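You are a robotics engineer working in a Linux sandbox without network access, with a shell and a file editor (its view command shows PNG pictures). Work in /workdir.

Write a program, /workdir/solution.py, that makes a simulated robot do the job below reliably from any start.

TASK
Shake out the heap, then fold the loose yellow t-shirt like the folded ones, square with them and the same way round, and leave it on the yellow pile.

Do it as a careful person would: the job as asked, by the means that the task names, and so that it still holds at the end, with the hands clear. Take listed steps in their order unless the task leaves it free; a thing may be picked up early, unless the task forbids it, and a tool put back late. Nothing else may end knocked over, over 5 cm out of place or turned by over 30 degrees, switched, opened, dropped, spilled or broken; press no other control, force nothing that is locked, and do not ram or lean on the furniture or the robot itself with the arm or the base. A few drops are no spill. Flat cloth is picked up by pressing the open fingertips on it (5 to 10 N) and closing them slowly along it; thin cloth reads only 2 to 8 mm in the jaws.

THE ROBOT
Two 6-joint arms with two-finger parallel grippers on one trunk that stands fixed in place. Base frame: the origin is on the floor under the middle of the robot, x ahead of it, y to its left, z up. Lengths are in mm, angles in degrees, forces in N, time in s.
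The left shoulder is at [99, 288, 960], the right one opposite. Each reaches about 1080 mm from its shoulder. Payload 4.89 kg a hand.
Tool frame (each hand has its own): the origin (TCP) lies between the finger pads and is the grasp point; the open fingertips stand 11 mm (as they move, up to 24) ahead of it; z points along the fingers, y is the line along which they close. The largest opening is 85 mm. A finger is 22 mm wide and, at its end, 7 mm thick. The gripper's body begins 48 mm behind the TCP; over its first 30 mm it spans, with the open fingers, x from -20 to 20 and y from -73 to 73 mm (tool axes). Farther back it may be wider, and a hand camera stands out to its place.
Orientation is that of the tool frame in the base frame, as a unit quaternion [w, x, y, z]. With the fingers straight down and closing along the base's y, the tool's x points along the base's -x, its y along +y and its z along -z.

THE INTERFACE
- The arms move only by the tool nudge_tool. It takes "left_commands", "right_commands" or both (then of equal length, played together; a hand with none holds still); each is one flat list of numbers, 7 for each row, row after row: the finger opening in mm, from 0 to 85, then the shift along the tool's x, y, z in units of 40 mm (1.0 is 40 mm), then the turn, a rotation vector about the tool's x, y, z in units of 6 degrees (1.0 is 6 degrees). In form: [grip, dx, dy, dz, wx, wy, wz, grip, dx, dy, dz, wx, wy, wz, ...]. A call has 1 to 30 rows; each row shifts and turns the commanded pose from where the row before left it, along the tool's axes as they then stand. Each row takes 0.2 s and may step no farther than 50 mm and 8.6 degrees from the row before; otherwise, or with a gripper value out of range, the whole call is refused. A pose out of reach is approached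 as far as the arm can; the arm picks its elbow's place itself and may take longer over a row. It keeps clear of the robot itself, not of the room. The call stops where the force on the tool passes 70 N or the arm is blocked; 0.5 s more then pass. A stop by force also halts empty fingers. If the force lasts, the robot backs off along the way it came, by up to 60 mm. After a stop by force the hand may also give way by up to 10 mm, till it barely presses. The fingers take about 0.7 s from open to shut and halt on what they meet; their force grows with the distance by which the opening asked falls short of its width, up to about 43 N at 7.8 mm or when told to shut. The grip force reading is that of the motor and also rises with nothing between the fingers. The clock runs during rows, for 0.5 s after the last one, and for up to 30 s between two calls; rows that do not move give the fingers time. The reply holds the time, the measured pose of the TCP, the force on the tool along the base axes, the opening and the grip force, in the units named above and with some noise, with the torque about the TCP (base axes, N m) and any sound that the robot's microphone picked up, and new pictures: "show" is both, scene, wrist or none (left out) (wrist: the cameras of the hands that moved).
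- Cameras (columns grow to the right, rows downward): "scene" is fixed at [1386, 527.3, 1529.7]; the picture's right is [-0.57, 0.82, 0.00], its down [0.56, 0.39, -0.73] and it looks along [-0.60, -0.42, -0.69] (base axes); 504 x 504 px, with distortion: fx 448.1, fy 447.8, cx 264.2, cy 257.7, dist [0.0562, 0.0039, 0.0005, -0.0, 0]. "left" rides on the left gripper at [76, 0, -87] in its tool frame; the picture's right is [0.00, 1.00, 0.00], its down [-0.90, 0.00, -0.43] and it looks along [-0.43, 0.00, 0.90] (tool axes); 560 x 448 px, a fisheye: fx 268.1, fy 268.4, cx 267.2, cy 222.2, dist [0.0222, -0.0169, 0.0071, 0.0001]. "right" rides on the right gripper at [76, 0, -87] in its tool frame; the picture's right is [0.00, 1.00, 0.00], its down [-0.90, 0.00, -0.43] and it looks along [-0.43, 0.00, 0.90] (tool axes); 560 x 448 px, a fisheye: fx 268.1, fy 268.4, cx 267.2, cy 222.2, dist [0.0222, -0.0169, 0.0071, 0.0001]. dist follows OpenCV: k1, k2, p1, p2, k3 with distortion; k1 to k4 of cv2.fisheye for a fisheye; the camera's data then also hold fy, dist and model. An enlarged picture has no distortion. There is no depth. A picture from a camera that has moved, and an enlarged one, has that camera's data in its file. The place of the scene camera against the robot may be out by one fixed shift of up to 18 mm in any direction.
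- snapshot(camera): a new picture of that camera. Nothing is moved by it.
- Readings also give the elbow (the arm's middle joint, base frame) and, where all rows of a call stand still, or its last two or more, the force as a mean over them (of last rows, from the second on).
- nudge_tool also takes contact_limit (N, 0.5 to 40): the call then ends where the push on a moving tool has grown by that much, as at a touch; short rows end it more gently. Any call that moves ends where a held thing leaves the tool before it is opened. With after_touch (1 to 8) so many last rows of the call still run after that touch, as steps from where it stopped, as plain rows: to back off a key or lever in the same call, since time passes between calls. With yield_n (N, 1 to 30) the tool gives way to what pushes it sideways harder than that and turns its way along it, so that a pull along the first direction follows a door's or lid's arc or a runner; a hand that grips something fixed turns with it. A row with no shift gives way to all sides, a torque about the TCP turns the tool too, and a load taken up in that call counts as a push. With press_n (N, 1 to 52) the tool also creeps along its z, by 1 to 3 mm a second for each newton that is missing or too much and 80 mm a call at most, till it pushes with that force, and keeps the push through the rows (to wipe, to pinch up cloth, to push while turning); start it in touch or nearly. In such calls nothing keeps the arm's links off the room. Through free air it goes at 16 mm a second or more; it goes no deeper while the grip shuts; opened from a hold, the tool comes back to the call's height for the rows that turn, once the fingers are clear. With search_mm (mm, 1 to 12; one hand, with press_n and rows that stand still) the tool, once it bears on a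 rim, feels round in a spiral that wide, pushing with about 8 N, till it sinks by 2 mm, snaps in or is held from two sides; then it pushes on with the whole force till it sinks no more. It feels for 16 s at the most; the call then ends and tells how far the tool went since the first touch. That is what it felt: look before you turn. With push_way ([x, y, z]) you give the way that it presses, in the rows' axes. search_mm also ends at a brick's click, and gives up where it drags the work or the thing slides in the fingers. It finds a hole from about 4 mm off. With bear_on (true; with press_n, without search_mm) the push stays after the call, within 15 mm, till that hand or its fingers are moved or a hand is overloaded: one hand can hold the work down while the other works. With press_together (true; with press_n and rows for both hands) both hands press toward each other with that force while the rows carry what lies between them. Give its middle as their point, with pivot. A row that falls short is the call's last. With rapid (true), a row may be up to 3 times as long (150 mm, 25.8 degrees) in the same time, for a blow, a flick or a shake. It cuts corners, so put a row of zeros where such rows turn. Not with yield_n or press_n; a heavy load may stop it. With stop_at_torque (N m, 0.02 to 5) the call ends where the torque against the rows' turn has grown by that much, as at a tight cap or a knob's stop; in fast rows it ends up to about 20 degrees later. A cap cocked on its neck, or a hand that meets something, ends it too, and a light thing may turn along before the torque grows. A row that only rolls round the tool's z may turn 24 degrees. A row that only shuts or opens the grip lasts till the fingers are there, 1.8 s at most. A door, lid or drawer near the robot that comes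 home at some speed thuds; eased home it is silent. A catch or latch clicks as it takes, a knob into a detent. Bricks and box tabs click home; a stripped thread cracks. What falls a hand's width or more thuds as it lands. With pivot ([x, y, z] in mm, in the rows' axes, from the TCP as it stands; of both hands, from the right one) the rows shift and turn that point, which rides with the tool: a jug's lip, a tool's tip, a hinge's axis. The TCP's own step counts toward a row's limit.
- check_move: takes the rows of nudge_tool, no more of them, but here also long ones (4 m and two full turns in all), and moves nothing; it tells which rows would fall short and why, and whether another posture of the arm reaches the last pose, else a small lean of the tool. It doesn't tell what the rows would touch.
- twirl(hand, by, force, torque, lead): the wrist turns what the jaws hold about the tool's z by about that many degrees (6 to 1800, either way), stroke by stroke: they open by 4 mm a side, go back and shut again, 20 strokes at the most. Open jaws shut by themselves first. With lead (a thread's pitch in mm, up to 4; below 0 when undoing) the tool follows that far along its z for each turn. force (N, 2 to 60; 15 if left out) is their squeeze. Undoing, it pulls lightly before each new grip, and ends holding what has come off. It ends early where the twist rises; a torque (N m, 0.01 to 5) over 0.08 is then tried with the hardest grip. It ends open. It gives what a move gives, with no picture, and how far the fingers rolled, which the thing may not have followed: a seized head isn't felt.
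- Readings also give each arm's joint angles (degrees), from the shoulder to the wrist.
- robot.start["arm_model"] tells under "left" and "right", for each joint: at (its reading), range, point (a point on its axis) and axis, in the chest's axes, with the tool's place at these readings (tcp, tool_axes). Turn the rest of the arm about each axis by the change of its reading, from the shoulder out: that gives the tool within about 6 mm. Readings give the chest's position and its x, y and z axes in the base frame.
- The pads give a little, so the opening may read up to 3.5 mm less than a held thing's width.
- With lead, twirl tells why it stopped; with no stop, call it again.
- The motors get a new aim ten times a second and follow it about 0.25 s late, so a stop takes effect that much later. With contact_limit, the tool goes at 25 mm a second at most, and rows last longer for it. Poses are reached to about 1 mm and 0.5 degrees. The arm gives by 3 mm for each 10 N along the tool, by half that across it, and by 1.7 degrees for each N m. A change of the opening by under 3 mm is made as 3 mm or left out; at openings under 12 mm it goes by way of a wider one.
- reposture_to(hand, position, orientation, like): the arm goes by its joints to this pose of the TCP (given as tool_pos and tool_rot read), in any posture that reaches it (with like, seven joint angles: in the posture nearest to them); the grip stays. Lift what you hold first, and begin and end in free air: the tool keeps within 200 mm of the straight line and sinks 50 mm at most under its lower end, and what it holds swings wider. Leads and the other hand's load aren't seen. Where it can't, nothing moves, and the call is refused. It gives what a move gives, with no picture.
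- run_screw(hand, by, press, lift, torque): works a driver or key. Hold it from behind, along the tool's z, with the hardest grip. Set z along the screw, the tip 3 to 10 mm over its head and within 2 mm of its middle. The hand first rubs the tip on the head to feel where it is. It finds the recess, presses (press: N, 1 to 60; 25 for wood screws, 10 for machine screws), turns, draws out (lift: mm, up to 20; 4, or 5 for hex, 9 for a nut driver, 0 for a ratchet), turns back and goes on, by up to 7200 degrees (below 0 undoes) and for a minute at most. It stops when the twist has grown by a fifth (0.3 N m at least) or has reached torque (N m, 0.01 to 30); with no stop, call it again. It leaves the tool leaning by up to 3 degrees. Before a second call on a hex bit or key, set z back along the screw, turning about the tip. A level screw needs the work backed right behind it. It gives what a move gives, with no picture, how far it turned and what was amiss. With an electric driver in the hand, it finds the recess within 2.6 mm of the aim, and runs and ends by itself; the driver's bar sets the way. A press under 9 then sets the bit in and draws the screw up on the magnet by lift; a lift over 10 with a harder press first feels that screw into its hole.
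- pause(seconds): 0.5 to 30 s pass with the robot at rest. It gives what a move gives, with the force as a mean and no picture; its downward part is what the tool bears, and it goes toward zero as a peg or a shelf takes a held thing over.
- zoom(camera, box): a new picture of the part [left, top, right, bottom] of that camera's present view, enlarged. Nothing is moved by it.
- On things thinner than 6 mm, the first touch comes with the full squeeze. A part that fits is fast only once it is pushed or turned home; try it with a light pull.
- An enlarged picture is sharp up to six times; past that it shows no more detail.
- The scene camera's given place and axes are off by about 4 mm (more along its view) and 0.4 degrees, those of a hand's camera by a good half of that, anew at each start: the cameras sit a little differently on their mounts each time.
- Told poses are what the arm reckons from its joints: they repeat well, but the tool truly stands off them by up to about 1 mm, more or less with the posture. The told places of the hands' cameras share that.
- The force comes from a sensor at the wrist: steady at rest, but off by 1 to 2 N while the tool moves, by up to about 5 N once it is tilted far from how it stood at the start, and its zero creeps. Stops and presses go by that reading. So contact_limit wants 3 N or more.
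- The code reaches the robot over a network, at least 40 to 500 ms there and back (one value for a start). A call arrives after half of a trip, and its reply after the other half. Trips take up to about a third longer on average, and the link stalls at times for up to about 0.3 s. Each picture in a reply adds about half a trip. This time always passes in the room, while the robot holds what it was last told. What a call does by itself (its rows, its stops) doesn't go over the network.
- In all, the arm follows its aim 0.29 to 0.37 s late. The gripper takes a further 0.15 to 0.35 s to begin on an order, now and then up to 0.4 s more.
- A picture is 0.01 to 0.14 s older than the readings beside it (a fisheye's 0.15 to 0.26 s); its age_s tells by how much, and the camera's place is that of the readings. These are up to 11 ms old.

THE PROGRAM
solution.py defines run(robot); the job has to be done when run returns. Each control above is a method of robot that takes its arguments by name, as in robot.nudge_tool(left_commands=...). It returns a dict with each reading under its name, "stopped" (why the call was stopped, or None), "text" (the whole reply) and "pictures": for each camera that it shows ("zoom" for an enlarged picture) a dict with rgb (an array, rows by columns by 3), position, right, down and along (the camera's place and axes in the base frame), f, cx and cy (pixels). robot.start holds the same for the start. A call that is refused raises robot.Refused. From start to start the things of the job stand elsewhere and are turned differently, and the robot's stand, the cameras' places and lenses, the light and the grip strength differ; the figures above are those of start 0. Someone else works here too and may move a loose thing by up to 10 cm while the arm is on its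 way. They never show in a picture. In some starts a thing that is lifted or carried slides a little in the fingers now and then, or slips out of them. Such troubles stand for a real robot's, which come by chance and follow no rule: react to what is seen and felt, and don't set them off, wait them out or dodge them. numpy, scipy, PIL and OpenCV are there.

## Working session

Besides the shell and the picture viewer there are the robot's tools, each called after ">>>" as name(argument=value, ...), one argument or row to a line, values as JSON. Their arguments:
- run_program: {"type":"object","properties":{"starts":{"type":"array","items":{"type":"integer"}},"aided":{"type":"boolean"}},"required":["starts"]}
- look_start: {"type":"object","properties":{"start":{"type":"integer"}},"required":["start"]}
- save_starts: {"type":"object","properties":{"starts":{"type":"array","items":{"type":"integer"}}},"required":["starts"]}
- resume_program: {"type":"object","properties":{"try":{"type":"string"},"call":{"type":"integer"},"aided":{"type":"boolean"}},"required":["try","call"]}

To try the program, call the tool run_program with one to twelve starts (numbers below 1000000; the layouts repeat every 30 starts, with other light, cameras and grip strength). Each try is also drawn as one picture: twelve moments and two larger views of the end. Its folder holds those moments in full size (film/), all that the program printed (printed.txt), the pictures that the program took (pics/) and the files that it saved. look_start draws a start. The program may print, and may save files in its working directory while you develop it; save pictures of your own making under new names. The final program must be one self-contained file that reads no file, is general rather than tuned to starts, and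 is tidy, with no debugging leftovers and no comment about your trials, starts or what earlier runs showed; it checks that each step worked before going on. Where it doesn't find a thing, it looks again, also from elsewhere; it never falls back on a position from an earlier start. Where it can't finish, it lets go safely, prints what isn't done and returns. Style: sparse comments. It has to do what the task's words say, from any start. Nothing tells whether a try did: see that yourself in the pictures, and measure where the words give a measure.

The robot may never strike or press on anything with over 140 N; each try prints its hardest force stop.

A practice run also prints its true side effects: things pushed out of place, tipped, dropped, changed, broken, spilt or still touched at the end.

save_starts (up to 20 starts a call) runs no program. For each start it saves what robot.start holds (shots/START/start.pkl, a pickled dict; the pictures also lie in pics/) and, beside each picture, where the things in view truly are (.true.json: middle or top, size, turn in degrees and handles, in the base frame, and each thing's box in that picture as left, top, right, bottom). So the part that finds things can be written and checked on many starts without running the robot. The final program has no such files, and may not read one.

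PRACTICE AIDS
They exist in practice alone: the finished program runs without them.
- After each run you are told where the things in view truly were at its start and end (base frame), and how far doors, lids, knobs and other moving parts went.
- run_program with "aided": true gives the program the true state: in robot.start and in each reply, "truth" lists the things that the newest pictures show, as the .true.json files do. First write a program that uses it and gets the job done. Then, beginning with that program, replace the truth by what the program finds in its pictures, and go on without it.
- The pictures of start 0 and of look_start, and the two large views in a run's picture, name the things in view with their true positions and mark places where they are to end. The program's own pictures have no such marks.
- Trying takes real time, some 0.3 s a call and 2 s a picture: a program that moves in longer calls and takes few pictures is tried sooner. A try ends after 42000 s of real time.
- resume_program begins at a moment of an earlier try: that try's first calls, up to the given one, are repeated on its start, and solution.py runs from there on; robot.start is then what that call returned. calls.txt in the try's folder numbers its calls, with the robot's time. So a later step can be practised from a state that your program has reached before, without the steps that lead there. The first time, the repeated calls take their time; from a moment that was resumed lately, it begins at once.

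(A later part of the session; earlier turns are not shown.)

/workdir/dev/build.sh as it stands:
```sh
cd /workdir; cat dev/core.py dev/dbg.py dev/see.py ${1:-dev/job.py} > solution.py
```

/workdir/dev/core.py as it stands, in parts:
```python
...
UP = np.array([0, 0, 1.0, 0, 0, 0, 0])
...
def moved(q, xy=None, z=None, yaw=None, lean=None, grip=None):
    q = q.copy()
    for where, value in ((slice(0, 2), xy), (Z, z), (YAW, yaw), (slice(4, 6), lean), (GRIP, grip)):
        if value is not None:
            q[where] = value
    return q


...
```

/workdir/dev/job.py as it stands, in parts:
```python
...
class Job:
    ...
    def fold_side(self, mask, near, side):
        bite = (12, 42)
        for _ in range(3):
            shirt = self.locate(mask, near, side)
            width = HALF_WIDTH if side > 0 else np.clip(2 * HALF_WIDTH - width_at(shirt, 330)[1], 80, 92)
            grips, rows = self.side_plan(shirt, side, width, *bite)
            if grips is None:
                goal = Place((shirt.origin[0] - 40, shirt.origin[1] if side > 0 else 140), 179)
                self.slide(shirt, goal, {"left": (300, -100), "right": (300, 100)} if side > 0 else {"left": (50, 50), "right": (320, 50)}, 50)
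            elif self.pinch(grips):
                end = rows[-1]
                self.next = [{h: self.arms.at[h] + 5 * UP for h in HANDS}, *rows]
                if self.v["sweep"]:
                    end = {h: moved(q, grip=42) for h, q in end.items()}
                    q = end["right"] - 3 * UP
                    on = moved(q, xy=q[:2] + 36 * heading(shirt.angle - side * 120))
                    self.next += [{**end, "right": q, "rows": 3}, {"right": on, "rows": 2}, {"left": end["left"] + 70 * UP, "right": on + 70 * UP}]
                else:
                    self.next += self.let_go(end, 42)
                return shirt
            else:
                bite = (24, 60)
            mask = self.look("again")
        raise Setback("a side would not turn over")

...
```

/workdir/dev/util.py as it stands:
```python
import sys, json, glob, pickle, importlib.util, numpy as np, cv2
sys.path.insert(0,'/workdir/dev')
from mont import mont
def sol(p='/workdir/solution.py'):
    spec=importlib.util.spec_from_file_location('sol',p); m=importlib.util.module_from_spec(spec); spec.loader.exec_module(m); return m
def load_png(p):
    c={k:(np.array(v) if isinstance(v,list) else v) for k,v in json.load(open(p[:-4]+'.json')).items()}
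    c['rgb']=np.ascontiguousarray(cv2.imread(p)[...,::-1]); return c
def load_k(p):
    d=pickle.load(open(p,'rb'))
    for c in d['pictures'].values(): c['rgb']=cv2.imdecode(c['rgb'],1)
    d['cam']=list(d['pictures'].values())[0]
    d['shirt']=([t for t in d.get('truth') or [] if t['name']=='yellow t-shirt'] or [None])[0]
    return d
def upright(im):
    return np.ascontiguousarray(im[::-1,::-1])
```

```bash
cd /workdir; for s in 2 5 4; do echo "== $s"; python dev/replay.py 017 $s 2>&1 | grep -v "below surface" | cut -c1-200; done
```

```text
== 2
/workdir/dev/replay.py:33: SyntaxWarning: invalid escape sequence '\|'
  os.system("grep -v '^  call\|^pinch\|^fit\|^pile\|^span\|^body\|^collar' log.txt | cut -c1-250"); print('sim %.0f s, %d calls'%(r.t,r.calls))
variant {'mode': 'E', 'turn': 1, 'inset': 10, 'tilt': 36, 'sweep': 1}
step trail
step ends
step hem
shirt [1001.7, 156.4] 176.74 fit [1000.1, 156.3] 178.07 746.5 hem 1.72 [[165, 160], [164, 161], [166, 155], [236, 175], [178, 175]]
try [307.7, 222.9] [307.7, -14.9] 12 slant 36
try [307.7, 222.9] [307.7, -14.9] 20 slant 36
try [307.7, 222.9] [307.7, -14.9] 28 slant 36
plan 17.3 [686.6, 184.2, 778.0, -39.3, 22.1, 11.7, 0.0]
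shirt [1003.5, 137.3] 174.69 fit [1003.3, 138.5] 174.32 658.21 hem -0.13 [[86, 163], [87, 162], [88, 156], [89, 181], [88, 173]]
try [316.6, 173.5] [316.6, 53.6] 12 slant 16
plan 61.13 [695.7, 206.5, 779.0, 100.7, -6.7, 35.4, 0.0]
strip [999.8, 158.4] 180.47 82.09 75.28 out [387.1, -88.8] 13.88 short 26.83 collar [413.8, -19.9] [[78, 84], [80, 81], [81, 77], [78, 78], [71, 89]]
CHECK the sides do not lie straight ok
slide [999.8, 158.4] 180.47 [965.0, 158.1] 180.47
strip [967.8, 161.7] 181.27 79.45 76.91 out [354.1, -84.2] 7.17 short -5.06 collar False [[79, 79], [80, 79], [79, 77], [75, 77], [72, 87]]
CHECK the sides do not lie straight ok
clamp 384.49 70
packet [556.3, 154.1] 3.21 length 218.96 width 162.6 163.2 out 14.5 print 0.84 [-5.6, 3.7]
CHECK the folded shirt is not neat ok
deep 22.17 63.3
end [-10.1, -5.8] [-1.6, 0.5] print 1.01 [-7.6, 1.9]
CHECK the shirt does not lie square on the pile ok
WARN t=71.6 arms close 1 [943. 110. 876.] [716. 173. 865.]
sim 139 s, 38 calls
== 5
/workdir/dev/replay.py:33: SyntaxWarning: invalid escape sequence '\|'
  os.system("grep -v '^  call\|^pinch\|^fit\|^pile\|^span\|^body\|^collar' log.txt | cut -c1-250"); print('sim %.0f s, %d calls'%(r.t,r.calls))
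variant {'mode': 'E', 'turn': 1, 'inset': 6, 'tilt': 20, 'sweep': 1}
step trail
step ends
step hem
shirt [1006.4, 146.5] 177.17 fit [1002.9, 148.2] 179.57 683.53 hem 1.25 [[162, 157], [162, 157], [163, 154], [222, 213], [147, 171]]
try [318.3, 213.6] [318.3, -5.6] 12 slant 32
try [318.3, 213.6] [318.3, -5.6] 20 slant 32
try [318.3, 213.6] [318.3, -5.6] 28 slant 32
plan 14.14 [680.0, 163.2, 778.3, -34.8, 22.1, 11.7, 0.0]
shirt [1009.0, 131.1] 175.75 fit [1008.1, 138.3] 178.88 725.11 hem -0.59 [[84, 159], [89, 158], [93, 157], [96, 221], [100, 182]]
try [315.2, 217.8] [315.2, -1.8] 12 slant 32
plan 39.3 [698.2, 145.7, 779.5, 117.7, -9.3, 17.7, 0.0]
strip [1005.4, 149.8] 179.52 81.93 92.98 out [392.3, -98.9] 5.21 short 32.44 collar [416.1, -10.1] [[78, 84], [85, 85], [90, 85], [90, 94], [91, 93]]
CHECK the sides do not lie straight ok
slide [1005.4, 149.8] 179.52 [965.0, 150.1] 179.52
strip [967.3, 146.4] 179.09 79.59 91.22 out [356.9, -97.9] 7.12 short -5.68 collar False [[79, 81], [84, 84], [88, 85], [89, 91], [88, 98]]
CHECK the sides do not lie straight ok
clamp 383.53 75.9
packet [558.6, 148.3] 0.59 length 219.07 width 183.92 182.89 out 1.75 print 1.0 [-1.7, 7.2]
CHECK the folded shirt is not neat ok
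deep 22.6 73.96
end [-15.5, -9.0] [-12.8, 8.5] print 1.02 [-6.5, 7.9]
CHECK the shirt does not lie square on the pile ok
WARN t=72.0 arms close -5 [946. 104. 879.] [709. 152. 867.]
sim 147 s, 40 calls
== 4
/workdir/dev/replay.py:33: SyntaxWarning: invalid escape sequence '\|'
  os.system("grep -v '^  call\|^pinch\|^fit\|^pile\|^span\|^body\|^collar' log.txt | cut -c1-250"); print('sim %.0f s, %d calls'%(r.t,r.calls))
variant {'mode': 'E', 'turn': 1, 'inset': 10, 'tilt': 36, 'sweep': 0}
step trail
step ends
step hem
shirt [1008.3, 149.0] 177.72 fit [986.5, 150.9] 178.52 688.2 hem 1.64 [[165, 168], [165, 163], [165, 163], [233, 223], [208, 208]]
try [319.2, 228.6] [319.2, -20.6] 12 slant 36
try [319.2, 228.6] [319.2, -20.6] 20 slant 36
try [319.2, 228.6] [319.2, -20.6] 28 slant 36
try [319.2, 228.6] [319.2, -20.6] 36 slant 36
try [326.3, 218.9] [326.3, -10.9] 12 slant 36
try [326.3, 218.9] [326.3, -10.9] 20 slant 36
plan 14.12 [674.1, 168.2, 778.1, -38.3, 22.1, 11.7, 0.0]
shirt [1007.1, 135.2] 175.73 fit [1008.2, 135.9] 178.8 318.41 hem -0.73 [[110, 161], [113, 157], [119, 157], [118, 223], [116, 192]]
try [318.6, 217.2] [318.6, -1.2] 12 slant 36
plan 38.09 [696.4, 146.1, 779.0, 121.7, -18.9, 30.6, 0.0]
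strip [1008.2, 137.6] 178.09 96.44 105.82 out [250.8, 106.1] 3.55 short 35.42 collar [422.5, -14.1] [[93, 98], [97, 99], [105, 102], [104, 104], [100, 106]]
CHECK the sides do not lie straight FAILED
slide [1008.2, 137.6] 178.09 [964.8, 139.1] 178.09
strip [958.8, 142.7] 178.95 92.34 103.86 out [346.9, -111.0] 7.9 short -14.13 collar False [[93, 95], [97, 96], [102, 102], [100, 104], [99, 111]]
CHECK the sides do not lie straight FAILED
slide [958.8, 142.7] 178.95 [980.9, 142.3] 178.95
strip [958.5, 140.7] 178.22 94.62 105.45 out [348.0, -108.6] 3.86 short -14.35 collar False [[92, 97], [96, 96], [103, 101], [102, 102], [102, 108]]
CHECK the sides do not lie straight FAILED
slide [958.5, 140.7] 178.22 [980.8, 140.0] 178.22
strip [958.5, 140.7] 178.23 94.62 105.45 out [348.0, -108.6] 3.87 short -14.36 collar False [[92, 97], [96, 96], [103, 101], [102, 102], [102, 108]]
CHECK the sides do not lie straight FAILED
slide [958.5, 140.7] 178.23 [980.8, 140.0] 178.23
SETBACK the shirt would not slide
not done: the shirt would not slide
sim 119 s, 36 calls
```

```bash
cd /workdir; python - <<'E'
s=open('dev/job.py').read()
old='''self.next += [{**end, "right": q, "rows": 3}, {"right": on, "rows": 2}, {"left": end["left"] + 70 * UP, "right": on + 70 * UP}]'''
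new='''up = end["left"] + 70 * UP
                    self.next += [{**end, "right": q, "rows": 3}, {"left": up, "right": on}, {"left": moved(up + 60 * UP, xy=up[:2] + (0, 60)), "right": on + 70 * UP}]'''
assert old in s
open('dev/job.py','w').write(s.replace(old,new))
E
sh dev/build.sh; for s in 2 5 4 1 8; do echo "== $s"; python dev/replay.py 017 $s 2>&1 | grep  "WARN\|^sim\|Error" | grep -v "below surface" | cut -c1-200; done
```

```text
== 2
sim 139 s, 38 calls
== 5
sim 147 s, 40 calls
== 4
sim 119 s, 36 calls
== 1
sim 141 s, 39 calls
== 8
sim 147 s, 41 calls
```

```bash
cd /workdir; cp dev/job.py dev/job_018.py
```

```text
(no output)
```

>>> run_program(
  starts=[1,2,4,3,5,6,7,8,10,14,15,17],
  aided=true,
)

```text
start 1: the program ran to its end; ended at 151 s after 50 calls; force stops 0; side effects: none; picture: runs/018_start1/film.png
truly, at the start (base frame, mm): yellow pile top [747.0, -98.0, 808.0], turned -82.0 degrees; yellow t-shirt middle [794.0, 331.0, 772.0], its own corners (two of the hem, then the upper outer ends) [[879.0, 346.0, 742.0], [802.0, 327.0, 741.0], [746.0, 429.0, 741.0], [851.0, 257.0, 741.0]], the middle of its top edge [704.0, 358.0, 742.0], 21% lying open; folded yellow t-shirt middle [759.0, -213.0, 777.0], turned -80.0 degrees; folded yellow t-shirt middle [770.0, -201.0, 756.0], turned -83.0 degrees; shirt board middle [763.0, -207.0, 743.0], turned -82.0 degrees
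truly, at the end (base frame, mm): yellow pile top [747.0, -98.0, 808.0], turned -82.0 degrees; yellow t-shirt middle [768.0, -206.0, 801.0], its own corners (two of the hem, then the upper outer ends) [[868.0, -165.0, 799.0], [889.0, -223.0, 798.0], [804.0, -257.0, 802.0], [791.0, -132.0, 797.0]], the middle of its top edge [860.0, -184.0, 794.0], 27% lying open; folded yellow t-shirt middle [759.0, -213.0, 777.0], turned -80.0 degrees; folded yellow t-shirt middle [770.0, -201.0, 756.0], turned -83.0 degrees; shirt board middle [763.0, -207.0, 743.0], turned -82.0 degrees

start 2: the program ran to its end; ended at 118 s after 40 calls; force stops 0; side effects: club tee is still touched; picture: runs/018_start2/film.png
truly, at the start (base frame, mm): yellow pile top [826.0, -170.0, 808.0], turned -104.0 degrees; yellow t-shirt middle [794.0, 331.0, 772.0], its own corners (two of the hem, then the upper outer ends) [[879.0, 346.0, 742.0], [802.0, 327.0, 741.0], [746.0, 429.0, 741.0], [851.0, 257.0, 741.0]], the middle of its top edge [704.0, 358.0, 742.0], 21% lying open; folded yellow t-shirt middle [793.0, -280.0, 777.0], turned -103.0 degrees; folded yellow t-shirt middle [803.0, -280.0, 756.0], turned -106.0 degrees; shirt board middle [799.0, -276.0, 743.0], turned -104.0 degrees
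truly, at the end (base frame, mm): yellow pile top [826.0, -170.0, 808.0], turned -104.0 degrees; yellow t-shirt middle [752.0, 155.0, 750.0], its own corners (two of the hem, then the upper outer ends) [[952.0, 185.0, 757.0], [969.0, 135.0, 758.0], [666.0, 163.0, 759.0], [667.0, 187.0, 773.0]], the middle of its top edge [559.0, 149.0, 718.0], 47% lying open; shirt board middle [799.0, -276.0, 743.0], turned -104.0 degrees; folded yellow t-shirt middle [803.0, -280.0, 756.0], turned -106.0 degrees; folded yellow t-shirt middle [793.0, -280.0, 777.0], turned -103.0 degrees
not done: the shoulders were missed

start 4: the program ran to its end; ended at 157 s after 51 calls; force stops 0; side effects: none; picture: runs/018_start4/film.png
truly, at the start (base frame, mm): yellow pile top [743.0, -160.0, 808.0], turned -83.0 degrees; yellow t-shirt middle [796.0, 349.0, 772.0], its own corners (two of the hem, then the upper outer ends) [[711.0, 334.0, 742.0], [788.0, 353.0, 741.0], [844.0, 251.0, 741.0], [739.0, 423.0, 741.0]], the middle of its top edge [886.0, 322.0, 742.0], 20% lying open; folded yellow t-shirt middle [752.0, -274.0, 777.0], turned -82.0 degrees
truly, at the end (base frame, mm): yellow pile top [743.0, -160.0, 808.0], turned -83.0 degrees; yellow t-shirt middle [747.0, -279.0, 803.0], its own corners (two of the hem, then the upper outer ends) [[828.0, -244.0, 801.0], [819.0, -311.0, 801.0], [780.0, -257.0, 811.0], [801.0, -273.0, 798.0]], the middle of its top edge [861.0, -262.0, 789.0], 27% lying open; folded yellow t-shirt middle [752.0, -274.0, 777.0], turned -82.0 degrees; folded yellow t-shirt middle [763.0, -264.0, 756.0], turned -84.0 degrees; shirt board middle [757.0, -269.0, 743.0], turned -83.0 degrees

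start 3: the program ran to its end; ended at 146 s after 52 calls; force stops 0; side effects: none; picture: runs/018_start3/film.png
truly, at the start (base frame, mm): yellow pile top [822.0, -82.0, 808.0], turned -99.0 degrees; yellow t-shirt middle [792.0, 354.0, 772.0], its own corners (two of the hem, then the upper outer ends) [[802.0, 397.0, 741.0], [821.0, 348.0, 742.0], [804.0, 241.0, 741.0], [738.0, 392.0, 741.0]], the middle of its top edge [790.0, 319.0, 783.0], 20% lying open
truly, at the end (base frame, mm): yellow pile top [822.0, -82.0, 808.0], turned -99.0 degrees; yellow t-shirt middle [794.0, -194.0, 802.0], its own corners (two of the hem, then the upper outer ends) [[906.0, -181.0, 798.0], [866.0, -248.0, 801.0], [829.0, -216.0, 798.0], [766.0, -136.0, 804.0]], the middle of its top edge [917.0, -184.0, 798.0], 27% lying open; folded yellow t-shirt middle [799.0, -194.0, 777.0], turned -98.0 degrees; folded yellow t-shirt middle [809.0, -198.0, 756.0], turned -100.0 degrees; shirt board middle [805.0, -190.0, 743.0], turned -99.0 degrees

start 5: the program ran to its end; ended at 123 s after 40 calls; force stops 0; side effects: club tee is still touched; picture: runs/018_start5/film.png
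truly, at the start (base frame, mm): yellow pile top [818.0, -157.0, 808.0], turned -109.0 degrees; yellow t-shirt middle [794.0, 331.0, 772.0], its own corners (two of the hem, then the upper outer ends) [[879.0, 346.0, 742.0], [802.0, 327.0, 741.0], [746.0, 429.0, 741.0], [851.0, 257.0, 741.0]], the middle of its top edge [704.0, 358.0, 742.0], 21% lying open; folded yellow t-shirt middle [776.0, -264.0, 777.0], turned -108.0 degrees; folded yellow t-shirt middle [785.0, -263.0, 756.0], turned -110.0 degrees
truly, at the end (base frame, mm): yellow pile top [818.0, -157.0, 808.0], turned -109.0 degrees; yellow t-shirt middle [752.0, 133.0, 749.0], its own corners (two of the hem, then the upper outer ends) [[957.0, 187.0, 764.0], [960.0, 128.0, 756.0], [637.0, 149.0, 752.0], [649.0, 86.0, 776.0]], the middle of its top edge [566.0, 136.0, 723.0], 48% lying open; shirt board middle [782.0, -261.0, 743.0], turned -109.0 degrees; folded yellow t-shirt middle [776.0, -264.0, 777.0], turned -108.0 degrees; folded yellow t-shirt middle [785.0, -263.0, 756.0], turned -110.0 degrees
not done: the shoulders were missed

start 6: the program ran to its end; ended at 171 s after 58 calls; force stops 0; side effects: none; picture: runs/018_start6/film.png
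truly, at the start (base frame, mm): yellow pile top [800.0, -196.0, 808.0], turned -75.0 degrees; yellow t-shirt middle [798.0, 326.0, 772.0], its own corners (two of the hem, then the upper outer ends) [[788.0, 283.0, 741.0], [769.0, 332.0, 742.0], [786.0, 439.0, 741.0], [852.0, 288.0, 741.0]], the middle of its top edge [800.0, 361.0, 783.0], 19% lying open; folded yellow t-shirt middle [825.0, -308.0, 777.0], turned -74.0 degrees
truly, at the end (base frame, mm): yellow pile top [800.0, -196.0, 808.0], turned -75.0 degrees; yellow t-shirt middle [826.0, -312.0, 802.0], its own corners (two of the hem, then the upper outer ends) [[911.0, -282.0, 811.0], [906.0, -325.0, 795.0], [885.0, -365.0, 804.0], [839.0, -228.0, 801.0]], the middle of its top edge [927.0, -278.0, 806.0], 27% lying open; folded yellow t-shirt middle [824.0, -308.0, 777.0], turned -74.0 degrees; folded yellow t-shirt middle [834.0, -297.0, 756.0], turned -76.0 degrees; shirt board middle [828.0, -302.0, 743.0], turned -75.0 degrees

start 7: the program ran to its end; ended at 175 s after 58 calls; force stops 0; side effects: none; picture: runs/018_start7/film.png
truly, at the start (base frame, mm): yellow pile top [777.0, -160.0, 808.0], turned -64.0 degrees; yellow t-shirt middle [794.0, 331.0, 772.0], its own corners (two of the hem, then the upper outer ends) [[879.0, 346.0, 742.0], [802.0, 327.0, 741.0], [746.0, 429.0, 741.0], [851.0, 257.0, 741.0]], the middle of its top edge [704.0, 358.0, 742.0], 21% lying open; folded yellow t-shirt middle [822.0, -266.0, 777.0], turned -63.0 degrees; folded yellow t-shirt middle [829.0, -261.0, 756.0], turned -65.0 degrees; shirt board middle [825.0, -259.0, 743.0], turned -64.0 degrees
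truly, at the end (base frame, mm): yellow pile top [777.0, -160.0, 808.0], turned -64.0 degrees; yellow t-shirt middle [819.0, -267.0, 801.0], its own corners (two of the hem, then the upper outer ends) [[883.0, -216.0, 809.0], [897.0, -239.0, 803.0], [891.0, -276.0, 797.0], [842.0, -215.0, 797.0]], the middle of its top edge [917.0, -213.0, 792.0], 28% lying open; folded yellow t-shirt middle [822.0, -266.0, 777.0], turned -63.0 degrees; folded yellow t-shirt middle [829.0, -261.0, 756.0], turned -65.0 degrees; shirt board middle [825.0, -259.0, 743.0], turned -64.0 degrees

start 8: the program ran to its end; ended at 154 s after 52 calls; force stops 0; side effects: none; picture: runs/018_start8/film.png
truly, at the start (base frame, mm): yellow pile top [745.0, -111.0, 808.0], turned -58.0 degrees; yellow t-shirt middle [794.0, 331.0, 772.0], its own corners (two of the hem, then the upper outer ends) [[879.0, 346.0, 742.0], [802.0, 327.0, 741.0], [746.0, 429.0, 741.0], [851.0, 257.0, 741.0]], the middle of its top edge [704.0, 359.0, 742.0], 21% lying open; folded yellow t-shirt middle [801.0, -211.0, 777.0], turned -57.0 degrees; folded yellow t-shirt middle [806.0, -206.0, 756.0], turned -60.0 degrees; shirt board middle [803.0, -204.0, 743.0], turned -58.0 degrees
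truly, at the end (base frame, mm): yellow pile top [745.0, -111.0, 808.0], turned -58.0 degrees; yellow t-shirt middle [793.0, -207.0, 802.0], its own corners (two of the hem, then the upper outer ends) [[850.0, -146.0, 800.0], [884.0, -175.0, 796.0], [789.0, -156.0, 820.0], [791.0, -164.0, 797.0]], the middle of its top edge [887.0, -145.0, 789.0], 27% lying open; folded yellow t-shirt middle [801.0, -211.0, 777.0], turned -57.0 degrees; folded yellow t-shirt middle [806.0, -206.0, 756.0], turned -60.0 degrees; shirt board middle [803.0, -204.0, 743.0], turned -58.0 degrees

start 10: the program ran to its end; ended at 149 s after 52 calls; force stops 0; side effects: none; picture: runs/018_start10/film.png
truly, at the start (base frame, mm): yellow pile top [865.0, -150.0, 808.0], turned -112.0 degrees; yellow t-shirt middle [794.0, 331.0, 772.0], its own corners (two of the hem, then the upper outer ends) [[879.0, 346.0, 742.0], [802.0, 327.0, 741.0], [746.0, 429.0, 741.0], [851.0, 257.0, 741.0]], the middle of its top edge [704.0, 358.0, 742.0], 21% lying open; folded yellow t-shirt middle [818.0, -254.0, 777.0], turned -110.0 degrees; folded yellow t-shirt middle [827.0, -251.0, 756.0], turned -113.0 degrees
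truly, at the end (base frame, mm): yellow pile top [865.0, -150.0, 808.0], turned -112.0 degrees; yellow t-shirt middle [821.0, -254.0, 802.0], its own corners (two of the hem, then the upper outer ends) [[901.0, -250.0, 808.0], [881.0, -294.0, 812.0], [824.0, -309.0, 806.0], [886.0, -218.0, 803.0]], the middle of its top edge [910.0, -316.0, 789.0], 27% lying open; folded yellow t-shirt middle [818.0, -254.0, 777.0], turned -110.0 degrees; folded yellow t-shirt middle [827.0, -251.0, 756.0], turned -113.0 degrees; shirt board middle [825.0, -252.0, 743.0], turned -112.0 degrees

start 14: the program ran to its end; ended at 119 s after 40 calls; force stops 0; side effects: club tee is still touched; picture: runs/018_start14/film.png
truly, at the start (base frame, mm): yellow pile top [789.0, -183.0, 808.0], turned -93.0 degrees; yellow t-shirt middle [792.0, 354.0, 772.0], its own corners (two of the hem, then the upper outer ends) [[802.0, 397.0, 741.0], [821.0, 348.0, 742.0], [804.0, 241.0, 741.0], [738.0, 392.0, 741.0]], the middle of its top edge [790.0, 319.0, 783.0], 20% lying open; folded yellow t-shirt middle [779.0, -298.0, 777.0], turned -92.0 degrees; folded yellow t-shirt middle [789.0, -296.0, 756.0], turned -94.0 degrees; shirt board middle [784.0, -293.0, 743.0], turned -93.0 degrees
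truly, at the end (base frame, mm): yellow pile top [789.0, -183.0, 808.0], turned -93.0 degrees; yellow t-shirt middle [739.0, 120.0, 748.0], its own corners (two of the hem, then the upper outer ends) [[964.0, 163.0, 755.0], [931.0, 124.0, 759.0], [642.0, 132.0, 758.0], [653.0, 94.0, 777.0]], the middle of its top edge [570.0, 120.0, 692.0], 45% lying open; shirt board middle [784.0, -293.0, 743.0], turned -93.0 degrees; folded yellow t-shirt middle [789.0, -296.0, 756.0], turned -94.0 degrees; folded yellow t-shirt middle [779.0, -298.0, 777.0], turned -92.0 degrees
not done: the shoulders were missed

start 15: the program ran to its end; ended at 153 s after 51 calls; force stops 0; side effects: none; picture: runs/018_start15/film.png
truly, at the start (base frame, mm): yellow pile top [747.0, -135.0, 808.0], turned -58.0 degrees; yellow t-shirt middle [794.0, 331.0, 772.0], its own corners (two of the hem, then the upper outer ends) [[879.0, 346.0, 742.0], [802.0, 327.0, 741.0], [746.0, 429.0, 741.0], [851.0, 257.0, 741.0]], the middle of its top edge [704.0, 358.0, 742.0], 21% lying open; folded yellow t-shirt middle [803.0, -235.0, 777.0], turned -57.0 degrees; folded yellow t-shirt middle [808.0, -230.0, 756.0], turned -60.0 degrees; shirt board middle [805.0, -228.0, 743.0], turned -58.0 degrees
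truly, at the end (base frame, mm): yellow pile top [747.0, -135.0, 808.0], turned -58.0 degrees; yellow t-shirt middle [794.0, -233.0, 801.0], its own corners (two of the hem, then the upper outer ends) [[857.0, -177.0, 809.0], [906.0, -215.0, 797.0], [790.0, -189.0, 815.0], [853.0, -202.0, 804.0]], the middle of its top edge [876.0, -169.0, 796.0], 28% lying open; folded yellow t-shirt middle [803.0, -235.0, 777.0], turned -57.0 degrees; folded yellow t-shirt middle [808.0, -230.0, 756.0], turned -60.0 degrees; shirt board middle [805.0, -228.0, 743.0], turned -58.0 degrees

start 17: the program ran to its end; ended at 169 s after 50 calls; force stops 0; side effects: none; picture: runs/018_start17/film.png
truly, at the start (base frame, mm): yellow pile top [840.0, -179.0, 808.0], turned -104.0 degrees; yellow t-shirt middle [796.0, 349.0, 772.0], its own corners (two of the hem, then the upper outer ends) [[711.0, 334.0, 742.0], [788.0, 353.0, 741.0], [844.0, 251.0, 741.0], [739.0, 423.0, 741.0]], the middle of its top edge [886.0, 322.0, 742.0], 20% lying open
truly, at the end (base frame, mm): yellow pile top [840.0, -179.0, 808.0], turned -104.0 degrees; yellow t-shirt middle [848.0, 201.0, 746.0], its own corners (two of the hem, then the upper outer ends) [[636.0, 345.0, 744.0], [654.0, 25.0, 749.0], [915.0, 7.0, 746.0], [987.0, 390.0, 752.0]], the middle of its top edge [870.0, 231.0, 746.0], 72% lying open; folded yellow t-shirt middle [807.0, -289.0, 777.0], turned -103.0 degrees; folded yellow t-shirt middle [816.0, -290.0, 756.0], turned -106.0 degrees; shirt board middle [813.0, -286.0, 743.0], turned -104.0 degrees
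not done: the shirt would not lie flat
```

```bash
cd /workdir; for s in 1 2 4 3 5 6 7 8 10 14 15 17; do echo "== $s"; grep -v '^  call\|^pinch\|^fit\|^pile\|^span\|^body\|^collar\|^PIC\|^      T\|^try\|^    \[' runs/018_start$s/log.txt | cut -c1-230; done
```

```text
== 1
variant {'mode': 'Z', 'turn': 1, 'inset': 10, 'tilt': 20, 'sweep': 0}
step trail
step ends
step hem
shirt [996.6, 140.5] 173.09 fit [986.2, 139.3] 172.65 671.64 hem -1.43 [[163, 164], [164, 166], [164, 161], [239, 218], [199, 170]]
plan 50.48 [656.0, 155.1, 779.6, 78.1, 18.0, 21.4, 0.0]
shirt [993.7, 130.2] 171.72 fit [995.6, 129.6] 171.65 674.1 hem -5.23 [[91, 162], [92, 164], [93, 160], [91, 228], [92, 174]]
plan 19.19 [659.3, 197.7, 779.0, 51.7, 22.3, 28.3, 0.0]
strip [992.5, 145.9] 174.76 83.17 89.67 out [16.7, -88.9] 6.03 short 21.13 collar [418.4, -4.5] [[82, 88], [85, 86], [89, 85], [88, 89], [87, 93]]
CHECK the sides do not lie straight ok
slide [992.5, 145.9] 174.76 [963.5, 148.6] 174.76
strip [974.3, 149.8] 174.92 82.54 88.01 out [348.0, -93.8] 6.1 short 2.79 collar False [[81, 84], [84, 84], [88, 85], [86, 88], [87, 94]]
CHECK the sides do not lie straight ok
clamp 397.26 72.33
packet [557.7, 183.9] -2.5 length 210.65 width 171.33 182.6 out 1.24 print 1.13 [-15.2, 4.0]
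CHECK the folded shirt is not neat ok
deep 21.33 67.67
end [4.6, -0.5] [10.8, 13.7] print 0.99 [2.8, 8.0]
CHECK the shirt does not lie square on the pile ok
== 2
variant {'mode': 'E', 'turn': 1, 'inset': 10, 'tilt': 36, 'sweep': 1}
step trail
step ends
step hem
shirt [999.8, 160.4] 177.23 fit [996.3, 165.1] 179.48 638.15 hem 4.15 [[158, 158], [160, 157], [163, 156], [234, 205], [181, 124]]
plan 19.51 [691.5, 176.3, 777.8, -42.8, 22.1, 11.7, 0.0]
shirt [1002.4, 140.4] 174.99 fit [1000.2, 143.5] 174.59 503.39 hem 3.36 [[86, 163], [90, 166], [90, 167], [80, 222], [55, 131]]
plan 46.36 [711.2, 189.0, 779.0, 109.0, -11.7, 34.0, 0.0]
strip [1007.5, 174.8] 184.65 98.3 72.3 out [182.8, -90.3] 3.71 short 35.91 collar [418.4, -19.6] [[97, 86], [93, 93], [87, 89], [81, 75], [61, 73]]
CHECK the sides do not lie straight ok
slide [1007.5, 174.8] 184.65 [963.8, 171.2] 184.65
strip [978.6, 160.9] 182.85 94.04 81.06 out [140.2, -92.2] 2.34 short 6.09 collar False [[91, 89], [90, 92], [89, 89], [82, 80], [65, 74]]
CHECK the sides do not lie straight ok
clamp 397.59 70
EMPTY
SETBACK the shoulders were missed
== 4
variant {'mode': 'E', 'turn': 1, 'inset': 10, 'tilt': 36, 'sweep': 0}
step trail
step ends
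step hem
shirt [1008.7, 157.5] 177.46 fit [1002.2, 154.5] 176.24 628.59 hem 0.98 [[163, 165], [164, 164], [163, 162], [233, 213], [204, 162]]
plan 17.08 [677.0, 175.9, 778.0, -38.5, 22.1, 11.7, 0.0]
shirt [1008.7, 146.0] 177.61 fit [1012.4, 142.7] 176.63 600.73 hem -3.01 [[94, 163], [94, 162], [95, 162], [93, 229], [88, 173]]
plan 54.31 [696.3, 145.2, 779.0, 115.6, -15.6, 32.5, 0.0]
strip [1011.9, 165.6] 181.59 93.31 80.69 out [23.2, -97.1] 3.56 short 39.05 collar [425.7, -12.1] [[91, 97], [91, 89], [88, 88], [83, 83], [76, 81]]
CHECK the sides do not lie straight ok
slide [1011.9, 165.6] 181.59 [964.9, 164.3] 181.59
strip [972.1, 167.4] 182.28 92.42 82.97 out [356.9, -86.9] 3.58 short -0.64 collar False [[90, 94], [90, 89], [88, 87], [84, 85], [77, 85]]
CHECK the sides do not lie straight ok
clamp 390.16 70
packet [564.6, 146.6] 5.07 length 230.79 width 180.26 178.92 out 2.39 print 0.99 [6.0, 8.5]
CHECK the folded shirt is not neat ok
deep 11.11 72.13
end [-6.8, -9.2] [6.2, -3.1] print 0.98 [13.5, 2.1]
CHECK the shirt does not lie square on the pile ok
== 3
variant {'mode': 'E', 'turn': 0.5, 'inset': 10, 'tilt': 20, 'sweep': 1}
step trail
step ends
step hem
shirt [1003.3, 177.1] 179.05 fit [1007.2, 176.4] 178.68 574.92 hem -4.81 [[162, 162], [157, 159], [158, 160], [188, 194], [139, 123]]
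plan 31.16 [681.5, 148.9, 779.6, -1.0, 22.1, 11.7, 0.0]
shirt [1008.5, 161.1] 178.52 fit [1012.5, 159.6] 178.59 567.07 hem -4.08 [[92, 162], [98, 162], [96, 164], [97, 203], [101, 137]]
plan 64.61 [701.9, 184.7, 779.5, 88.5, 0.5, 20.0, 0.0]
strip [1013.4, 178.5] 185.45 91.3 74.57 out [358.7, 80.8] 5.63 short 42.26 collar [426.7, -34.4] [[86, 91], [90, 88], [83, 82], [77, 78], [80, 75]]
CHECK the sides do not lie straight ok
slide [1013.4, 178.5] 185.45 [963.3, 173.7] 185.45
strip [970.7, 167.0] 184.27 90.58 77.95 out [95.7, 90.1] 1.97 short -1.25 collar False [[87, 90], [90, 86], [83, 84], [77, 78], [81, 76]]
CHECK the sides do not lie straight ok
clamp 392.0 70
packet [560.0, 134.8] 4.34 length 219.93 width 168.9 177.46 out 2.54 print 1.14 [-9.9, 28.0]
CHECK the folded shirt is not neat FAILED
deep 17.05 66.45
end [1.5, -14.0] [10.7, -1.1] print 0.97 [1.0, 30.8]
CHECK the shirt does not lie square on the pile FAILED
== 5
variant {'mode': 'E', 'turn': 1, 'inset': 6, 'tilt': 20, 'sweep': 1}
step trail
step ends
step hem
shirt [1005.3, 151.7] 177.22 fit [995.5, 153.1] 177.69 672.59 hem 10.41 [[160, 161], [161, 162], [160, 161], [207, 210], [170, 174]]
plan 19.46 [675.7, 155.9, 778.7, -26.8, 22.1, 11.7, 0.0]
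shirt [998.5, 136.0] 179.13 fit [998.6, 142.7] 180.03 638.67 hem 0.91 [[83, 159], [86, 165], [83, 167], [71, 241], [50, 174]]
plan 30.68 [698.3, 141.2, 779.5, 125.1, -11.5, 16.4, 0.0]
strip [1004.9, 165.5] 187.13 96.73 74.45 out [241.7, 88.2] 5.33 short 35.09 collar [415.1, -23.1] [[89, 97], [91, 92], [90, 85], [80, 79], [63, 76]]
CHECK the sides do not lie straight ok
slide [1004.9, 165.5] 187.13 [962.1, 160.1] 187.13
strip [977.4, 153.7] 185.66 94.7 79.04 out [189.1, 89.5] 2.11 short 6.23 collar False [[91, 94], [91, 89], [89, 85], [79, 82], [66, 78]]
CHECK the sides do not lie straight ok
clamp 401.22 70
EMPTY
SETBACK the shoulders were missed
== 6
variant {'mode': 'Z', 'turn': 1, 'inset': 10, 'tilt': 20, 'sweep': 0}
step trail
step ends
step sleeves
step hem
shirt [1006.8, 140.3] 178.66 fit [1000.4, 138.5] 177.06 642.07 hem 9.26 [[149, 159], [159, 163], [155, 157], [208, 193], [181, 139]]
plan 49.07 [665.4, 98.1, 779.5, 83.7, 18.0, 21.4, 0.0]
shirt [1008.7, 123.1] 176.6 fit [1006.3, 122.5] 175.71 525.19 hem 5.81 [[73, 161], [76, 164], [79, 160], [83, 199], [86, 141]]
plan 56.39 [687.7, 219.4, 779.6, 56.6, 13.2, 20.0, 0.0]
strip [999.6, 153.4] 180.98 77.89 92.21 out [309.9, -99.9] 10.22 short 26.61 collar [412.0, 0.2] [[75, 81], [82, 80], [90, 84], [88, 98], [89, 95]]
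CHECK the sides do not lie straight ok
slide [999.6, 153.4] 180.98 [964.9, 152.8] 180.98
strip [979.8, 147.4] 179.93 75.53 90.49 out [321.9, -98.1] 9.78 short 6.77 collar False [[75, 77], [82, 80], [84, 84], [88, 88], [88, 94]]
CHECK the sides do not lie straight ok
clamp 394.87 75.37
packet [560.0, 138.2] 3.65 length 210.84 width 176.24 185.44 out 2.83 print 0.98 [-7.9, -6.1]
CHECK the folded shirt is not neat ok
deep 17.59 70.12
end [5.3, -17.9] [8.6, 5.8] print 1.02 [4.1, 0.7]
CHECK the shirt does not lie square on the pile ok
== 7
variant {'mode': 'E', 'turn': 0.5, 'inset': 6, 'tilt': 36, 'sweep': 0}
step trail
step ends
step sleeves
step hem
shirt [1002.0, 160.2] 178.74 fit [996.1, 159.4] 179.17 581.78 hem 8.67 [[157, 161], [157, 154], [161, 154], [205, 189], [150, 130]]
plan 19.73 [676.5, 155.5, 779.6, -1.3, 22.1, 11.7, 0.0]
shirt [1003.5, 139.6] 176.55 fit [1003.4, 138.6] 176.41 528.06 hem 1.4 [[72, 162], [80, 157], [88, 157], [92, 197], [86, 142]]
plan 65.15 [691.0, 168.7, 779.0, 86.5, 2.2, 35.9, 0.0]
strip [1008.0, 161.5] 181.05 83.51 86.8 out [382.4, -89.5] 2.63 short 35.08 collar [421.8, -12.0] [[77, 85], [86, 84], [86, 84], [86, 86], [83, 89]]
CHECK the sides do not lie straight ok
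slide [1008.0, 161.5] 181.05 [964.9, 160.7] 181.05
strip [971.4, 161.3] 181.38 79.48 87.16 out [357.3, -91.3] 4.47 short -1.46 collar False [[79, 82], [83, 81], [85, 84], [86, 88], [85, 92]]
CHECK the sides do not lie straight ok
clamp 388.27 71.61
packet [561.1, 149.2] 2.1 length 213.42 width 178.44 176.16 out 5.05 print 1.17 [-7.1, 6.2]
CHECK the folded shirt is not neat ok
deep 18.25 71.22
end [6.0, -8.3] [-0.1, 3.0] print 1.03 [1.1, 6.3]
CHECK the shirt does not lie square on the pile ok
== 8
variant {'mode': 'E', 'turn': 1, 'inset': 10, 'tilt': 20, 'sweep': 1}
step trail
step ends
step hem
shirt [1005.7, 157.3] 177.2 fit [999.7, 155.3] 177.21 827.19 hem 4.78 [[161, 161], [163, 160], [163, 157], [235, 214], [194, 165]]
plan 15.12 [685.0, 183.9, 778.0, -38.8, 22.1, 11.7, 0.0]
shirt [1008.3, 140.6] 174.24 fit [1007.6, 143.7] 176.28 787.07 hem 0.86 [[88, 159], [92, 160], [91, 159], [81, 232], [66, 173]]
plan 28.57 [698.5, 195.2, 779.5, 120.2, -10.1, 17.3, 0.0]
strip [1016.9, 160.9] 180.05 94.24 79.33 out [172.8, -93.2] 5.22 short 43.87 collar [416.0, -2.0] [[85, 85], [91, 91], [91, 91], [83, 83], [69, 75]]
CHECK the sides do not lie straight ok
slide [1016.9, 160.9] 180.05 [965.0, 160.9] 180.05
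strip [981.6, 151.4] 178.15 87.88 85.76 out [186.7, -90.6] 3.71 short 8.84 collar False [[85, 84], [89, 89], [88, 90], [83, 83], [73, 77]]
CHECK the sides do not lie straight ok
clamp 399.11 70
packet [564.3, 165.8] -2.25 length 219.39 width 181.41 162.75 out 1.18 print 1.07 [-7.3, -5.2]
CHECK the folded shirt is not neat ok
deep 14.88 72.7
end [4.5, 1.7] [7.7, 2.5] print 0.99 [5.9, -1.7]
CHECK the shirt does not lie square on the pile ok
== 10
variant {'mode': 'Z', 'turn': 1, 'inset': 10, 'tilt': 20, 'sweep': 1}
step trail
step ends
step hem
shirt [987.8, 142.1] 173.19 fit [987.6, 140.4] 172.97 759.55 hem -3.19 [[161, 163], [161, 159], [163, 158], [238, 209], [180, 143]]
plan 47.84 [651.6, 153.0, 779.6, 78.2, 18.0, 21.4, 0.0]
shirt [1000.1, 127.7] 171.53 fit [996.3, 138.2] 177.56 497.61 hem 5.63 [[84, 157], [84, 156], [85, 155], [77, 207], [72, 177]]
plan 26.16 [669.4, 236.5, 779.3, 51.5, 19.9, 25.1, 0.0]
strip [997.8, 151.5] 175.64 81.63 85.7 out [205.7, 87.4] 3.65 short 25.93 collar [417.1, 11.5] [[80, 81], [82, 83], [87, 85], [84, 84], [82, 87]]
CHECK the sides do not lie straight ok
slide [997.8, 151.5] 175.64 [963.9, 154.1] 175.64
strip [977.4, 155.7] 176.37 80.34 84.45 out [224.4, 86.1] 3.41 short 5.15 collar False [[78, 81], [82, 82], [85, 84], [83, 83], [82, 89]]
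CHECK the sides do not lie straight ok
clamp 397.61 70
packet [559.9, 180.0] -0.33 length 218.17 width 171.77 167.89 out 5.13 print 1.1 [-1.3, -10.7]
CHECK the folded shirt is not neat ok
deep 21.66 67.89
end [6.0, -4.5] [7.3, 2.0] print 1.06 [15.6, -11.3]
CHECK the shirt does not lie square on the pile ok
== 14
variant {'mode': 'E', 'turn': 1, 'inset': 6, 'tilt': 36, 'sweep': 1}
step trail
step ends
step hem
shirt [1009.1, 145.5] 179.66 fit [1008.6, 142.4] 177.08 697.75 hem -0.67 [[152, 162], [154, 160], [153, 163], [225, 231], [160, 172]]
plan 14.68 [692.7, 129.0, 778.2, -36.3, 22.1, 11.7, 0.0]
shirt [1013.3, 131.5] -179.75 fit [1013.2, 140.2] 181.43 621.54 hem 1.26 [[79, 161], [85, 161], [89, 167], [78, 242], [64, 178]]
plan 37.87 [716.0, 123.4, 779.0, 126.3, -21.3, 29.0, 0.0]
strip [1020.0, 158.8] -172.13 88.79 80.55 out [216.3, 90.0] 5.73 short 51.0 collar [427.8, -30.8] [[82, 82], [86, 88], [90, 87], [81, 80], [68, 82]]
CHECK the sides do not lie straight ok
slide [1020.0, 158.8] -172.13 [961.5, 150.7] -172.13
strip [973.4, 139.4] -174.14 83.95 85.18 out [189.4, 88.5] 3.96 short 2.39 collar False [[82, 83], [86, 86], [88, 87], [81, 82], [69, 83]]
CHECK the sides do not lie straight ok
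clamp 397.62 70
EMPTY
SETBACK the shoulders were missed
== 15
variant {'mode': 'E', 'turn': 1, 'inset': 10, 'tilt': 20, 'sweep': 0}
step trail
step ends
step hem
shirt [1001.2, 154.3] 176.03 fit [988.0, 156.4] 177.94 737.36 hem -0.59 [[161, 162], [163, 158], [166, 158], [242, 219], [197, 188]]
plan 16.6 [687.3, 191.1, 778.0, -40.0, 22.1, 11.7, 0.0]
shirt [1003.4, 142.3] 175.86 fit [1002.9, 140.1] 175.02 590.17 hem -1.62 [[93, 162], [93, 161], [91, 162], [90, 232], [83, 189]]
plan 33.99 [691.0, 159.3, 779.5, 121.9, -10.6, 17.0, 0.0]
strip [1004.4, 161.3] 178.61 91.42 77.67 out [302.5, 84.6] 4.22 short 31.54 collar [420.1, -4.1] [[90, 88], [88, 89], [84, 88], [85, 82], [74, 74]]
CHECK the sides do not lie straight ok
slide [1004.4, 161.3] 178.61 [964.9, 162.2] 178.61
strip [976.3, 163.5] 179.03 89.98 80.24 out [230.9, 85.4] 1.18 short 3.4 collar False [[88, 88], [87, 89], [85, 85], [81, 82], [74, 78]]
CHECK the sides do not lie straight ok
clamp 392.59 70
packet [557.3, 171.5] -3.56 length 220.78 width 179.47 173.08 out 3.0 print 1.08 [-11.1, 7.1]
CHECK the folded shirt is not neat ok
deep 20.24 71.74
end [1.2, -0.3] [-2.8, 8.1] print 1.01 [-5.2, 11.1]
CHECK the shirt does not lie square on the pile ok
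== 17
variant {'mode': 'E', 'turn': 0.5, 'inset': 10, 'tilt': 36, 'sweep': 1}
step trail
step ends
step corner
step trail
step ends
step corner
step sleeves
SETBACK the shirt would not lie flat
```

```bash
cd /workdir; cat dev/endm.py; cat dev/rows.py; cat dev/endv.py; cat dev/util.py; python dev/endm.py view/e18.png 018 1 4 3 6 7 8 10 15
```

```text
# endm.py OUT RUN starts: the last view of the pile in the frame of the top folded shirt, with its outline
import sys, glob, re, json
sys.path.insert(0,'/workdir/dev')
from util import *
S=sol()
out,run=sys.argv[1:3]
ims=[]
for s in sys.argv[3:]:
    fs=sorted(glob.glob(f'/workdir/runs/{run}_start{s}/k*.pkl'))
    L=[l for l in open(f'/workdir/runs/{run}_start{s}/log.txt') if l.startswith('pile [')][0]
    x,y,a=[float(v) for v in re.findall(r'-?[\d.]+',L)[:3]]
    P=S.Place((x,y),a)
    for f,z in ((fs[0],776),([f for f in fs if f.endswith('_end.pkl')][-1],796)):
        d=load_k(f)
        g=np.stack(np.meshgrid(np.arange(160,-160,-0.8),np.arange(140,-140,-0.8),indexing='ij'),-1)
        px=S.project(d['cam'],np.dstack([P.at(g),np.full(g.shape[:2],z)])).astype(np.float32)
        im=cv2.remap(d['cam']['rgb'],px[...,0],px[...,1],cv2.INTER_CUBIC)[...,::-1].copy()
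        Q=lambda v:(int(round((140-v[1])/0.8)),int(round((160-v[0])/0.8)))
        cv2.polylines(im,[np.array([Q(p-(325,0)) for p in S.FOLDED.ring])],True,(255,0,0),1)
        cv2.rectangle(im,Q((114.5+25,94.5+25)),Q((-114.5-25,-94.5-25)),(0,0,255),1)
        cv2.putText(im,'s%s'%s,(2,12),0,0.5,(255,255,255),1)
        ims.append(im)
mont(ims,out,4,None,['']*len(ims))
# rows.py OUT RUN MM box tagpattern starts... : one row per start
import sys, glob, re
sys.path.insert(0,'/workdir/dev')
from util import *
from ortho import ortho
out,run,mm,box,pat=sys.argv[1:6]; box=tuple(int(v) for v in box.split(','))
rows=[]
for s in sys.argv[6:]:
    fs=[f for f in sorted(glob.glob(f'/workdir/runs/{run}_start{s}/k*.pkl')) if re.search(r'_(%s)\.pkl'%pat,f)]
    ims=[]
    for f in fs:
        im=ortho(load_k(f),box,mm=float(mm),grid=False)[0]
        cv2.putText(im,'s%s %s'%(s,f.split('/')[-1][:-4]),(2,12),0,0.4,(0,0,0),3);cv2.putText(im,'s%s %s'%(s,f.split('/')[-1][:-4]),(2,12),0,0.4,(255,255,255),1)
        ims.append(im)
    if ims: rows.append(np.hstack(ims))
W=max(r.shape[1] for r in rows)
cv2.imwrite(out,np.vstack([np.pad(r,((0,2),(0,W-r.shape[1]),(0,0))) for r in rows]))
# endv.py OUT RUN starts: scene zooms and the last view of the pile
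import sys, glob, re, json
sys.path.insert(0,'/workdir/dev')
from util import *
from ortho import ortho, S
out,run=sys.argv[1:3]; pat=sys.argv[3]
rows=[]
for s in sys.argv[4:]:
    fs=sorted(glob.glob(f'/workdir/runs/{run}_start{s}/k*.pkl'))
    ims=[]
    for f in fs:
        if not re.search(r'_(%s)\.pkl'%pat,f): continue
        d=load_k(f)
        if 'scene' in f: im=cv2.resize(d['cam']['rgb'][...,::-1],(330,330),interpolation=cv2.INTER_AREA)
        else:
            c=[t for t in d['truth'] if t['name'].startswith('shirt board')] if d['truth'] else []
            x,y=d['at']['right'][:2]-(26,0)
            im,P=ortho(d,(int(x)-165,int(x)+165,int(y)-165,int(y)+165),z=795,mm=1,grid=False,marks=False)
        im=np.ascontiguousarray(im)
        t='s%s %s'%(s,f.split('/')[-1][:-4])
        cv2.putText(im,t,(2,12),0,0.4,(0,0,0),3);cv2.putText(im,t,(2,12),0,0.4,(255,255,255),1)
        ims.append(im)
    if ims: rows.append(np.hstack(ims))
W=max(r.shape[1] for r in rows)
cv2.imwrite(out,np.vstack([np.pad(r,((0,2),(0,W-r.shape[1]),(0,0))) for r in rows]))
import sys, json, glob, pickle, importlib.util, numpy as np, cv2
sys.path.insert(0,'/workdir/dev')
from mont import mont
def sol(p='/workdir/solution.py'):
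    spec=importlib.util.spec_from_file_location('sol',p); m=importlib.util.module_from_spec(spec); spec.loader.exec_module(m); return m
def load_png(p):
    c={k:(np.array(v) if isinstance(v,list) else v) for k,v in json.load(open(p[:-4]+'.json')).items()}
    c['rgb']=np.ascontiguousarray(cv2.imread(p)[...,::-1]); return c
def load_k(p):
    d=pickle.load(open(p,'rb'))
    for c in d['pictures'].values(): c['rgb']=cv2.imdecode(c['rgb'],1)
    d['cam']=list(d['pictures'].values())[0]
    d['shirt']=([t for t in d.get('truth') or [] if t['name']=='yellow t-shirt'] or [None])[0]
    return d
def upright(im):
    return np.ascontiguousarray(im[::-1,::-1])
```

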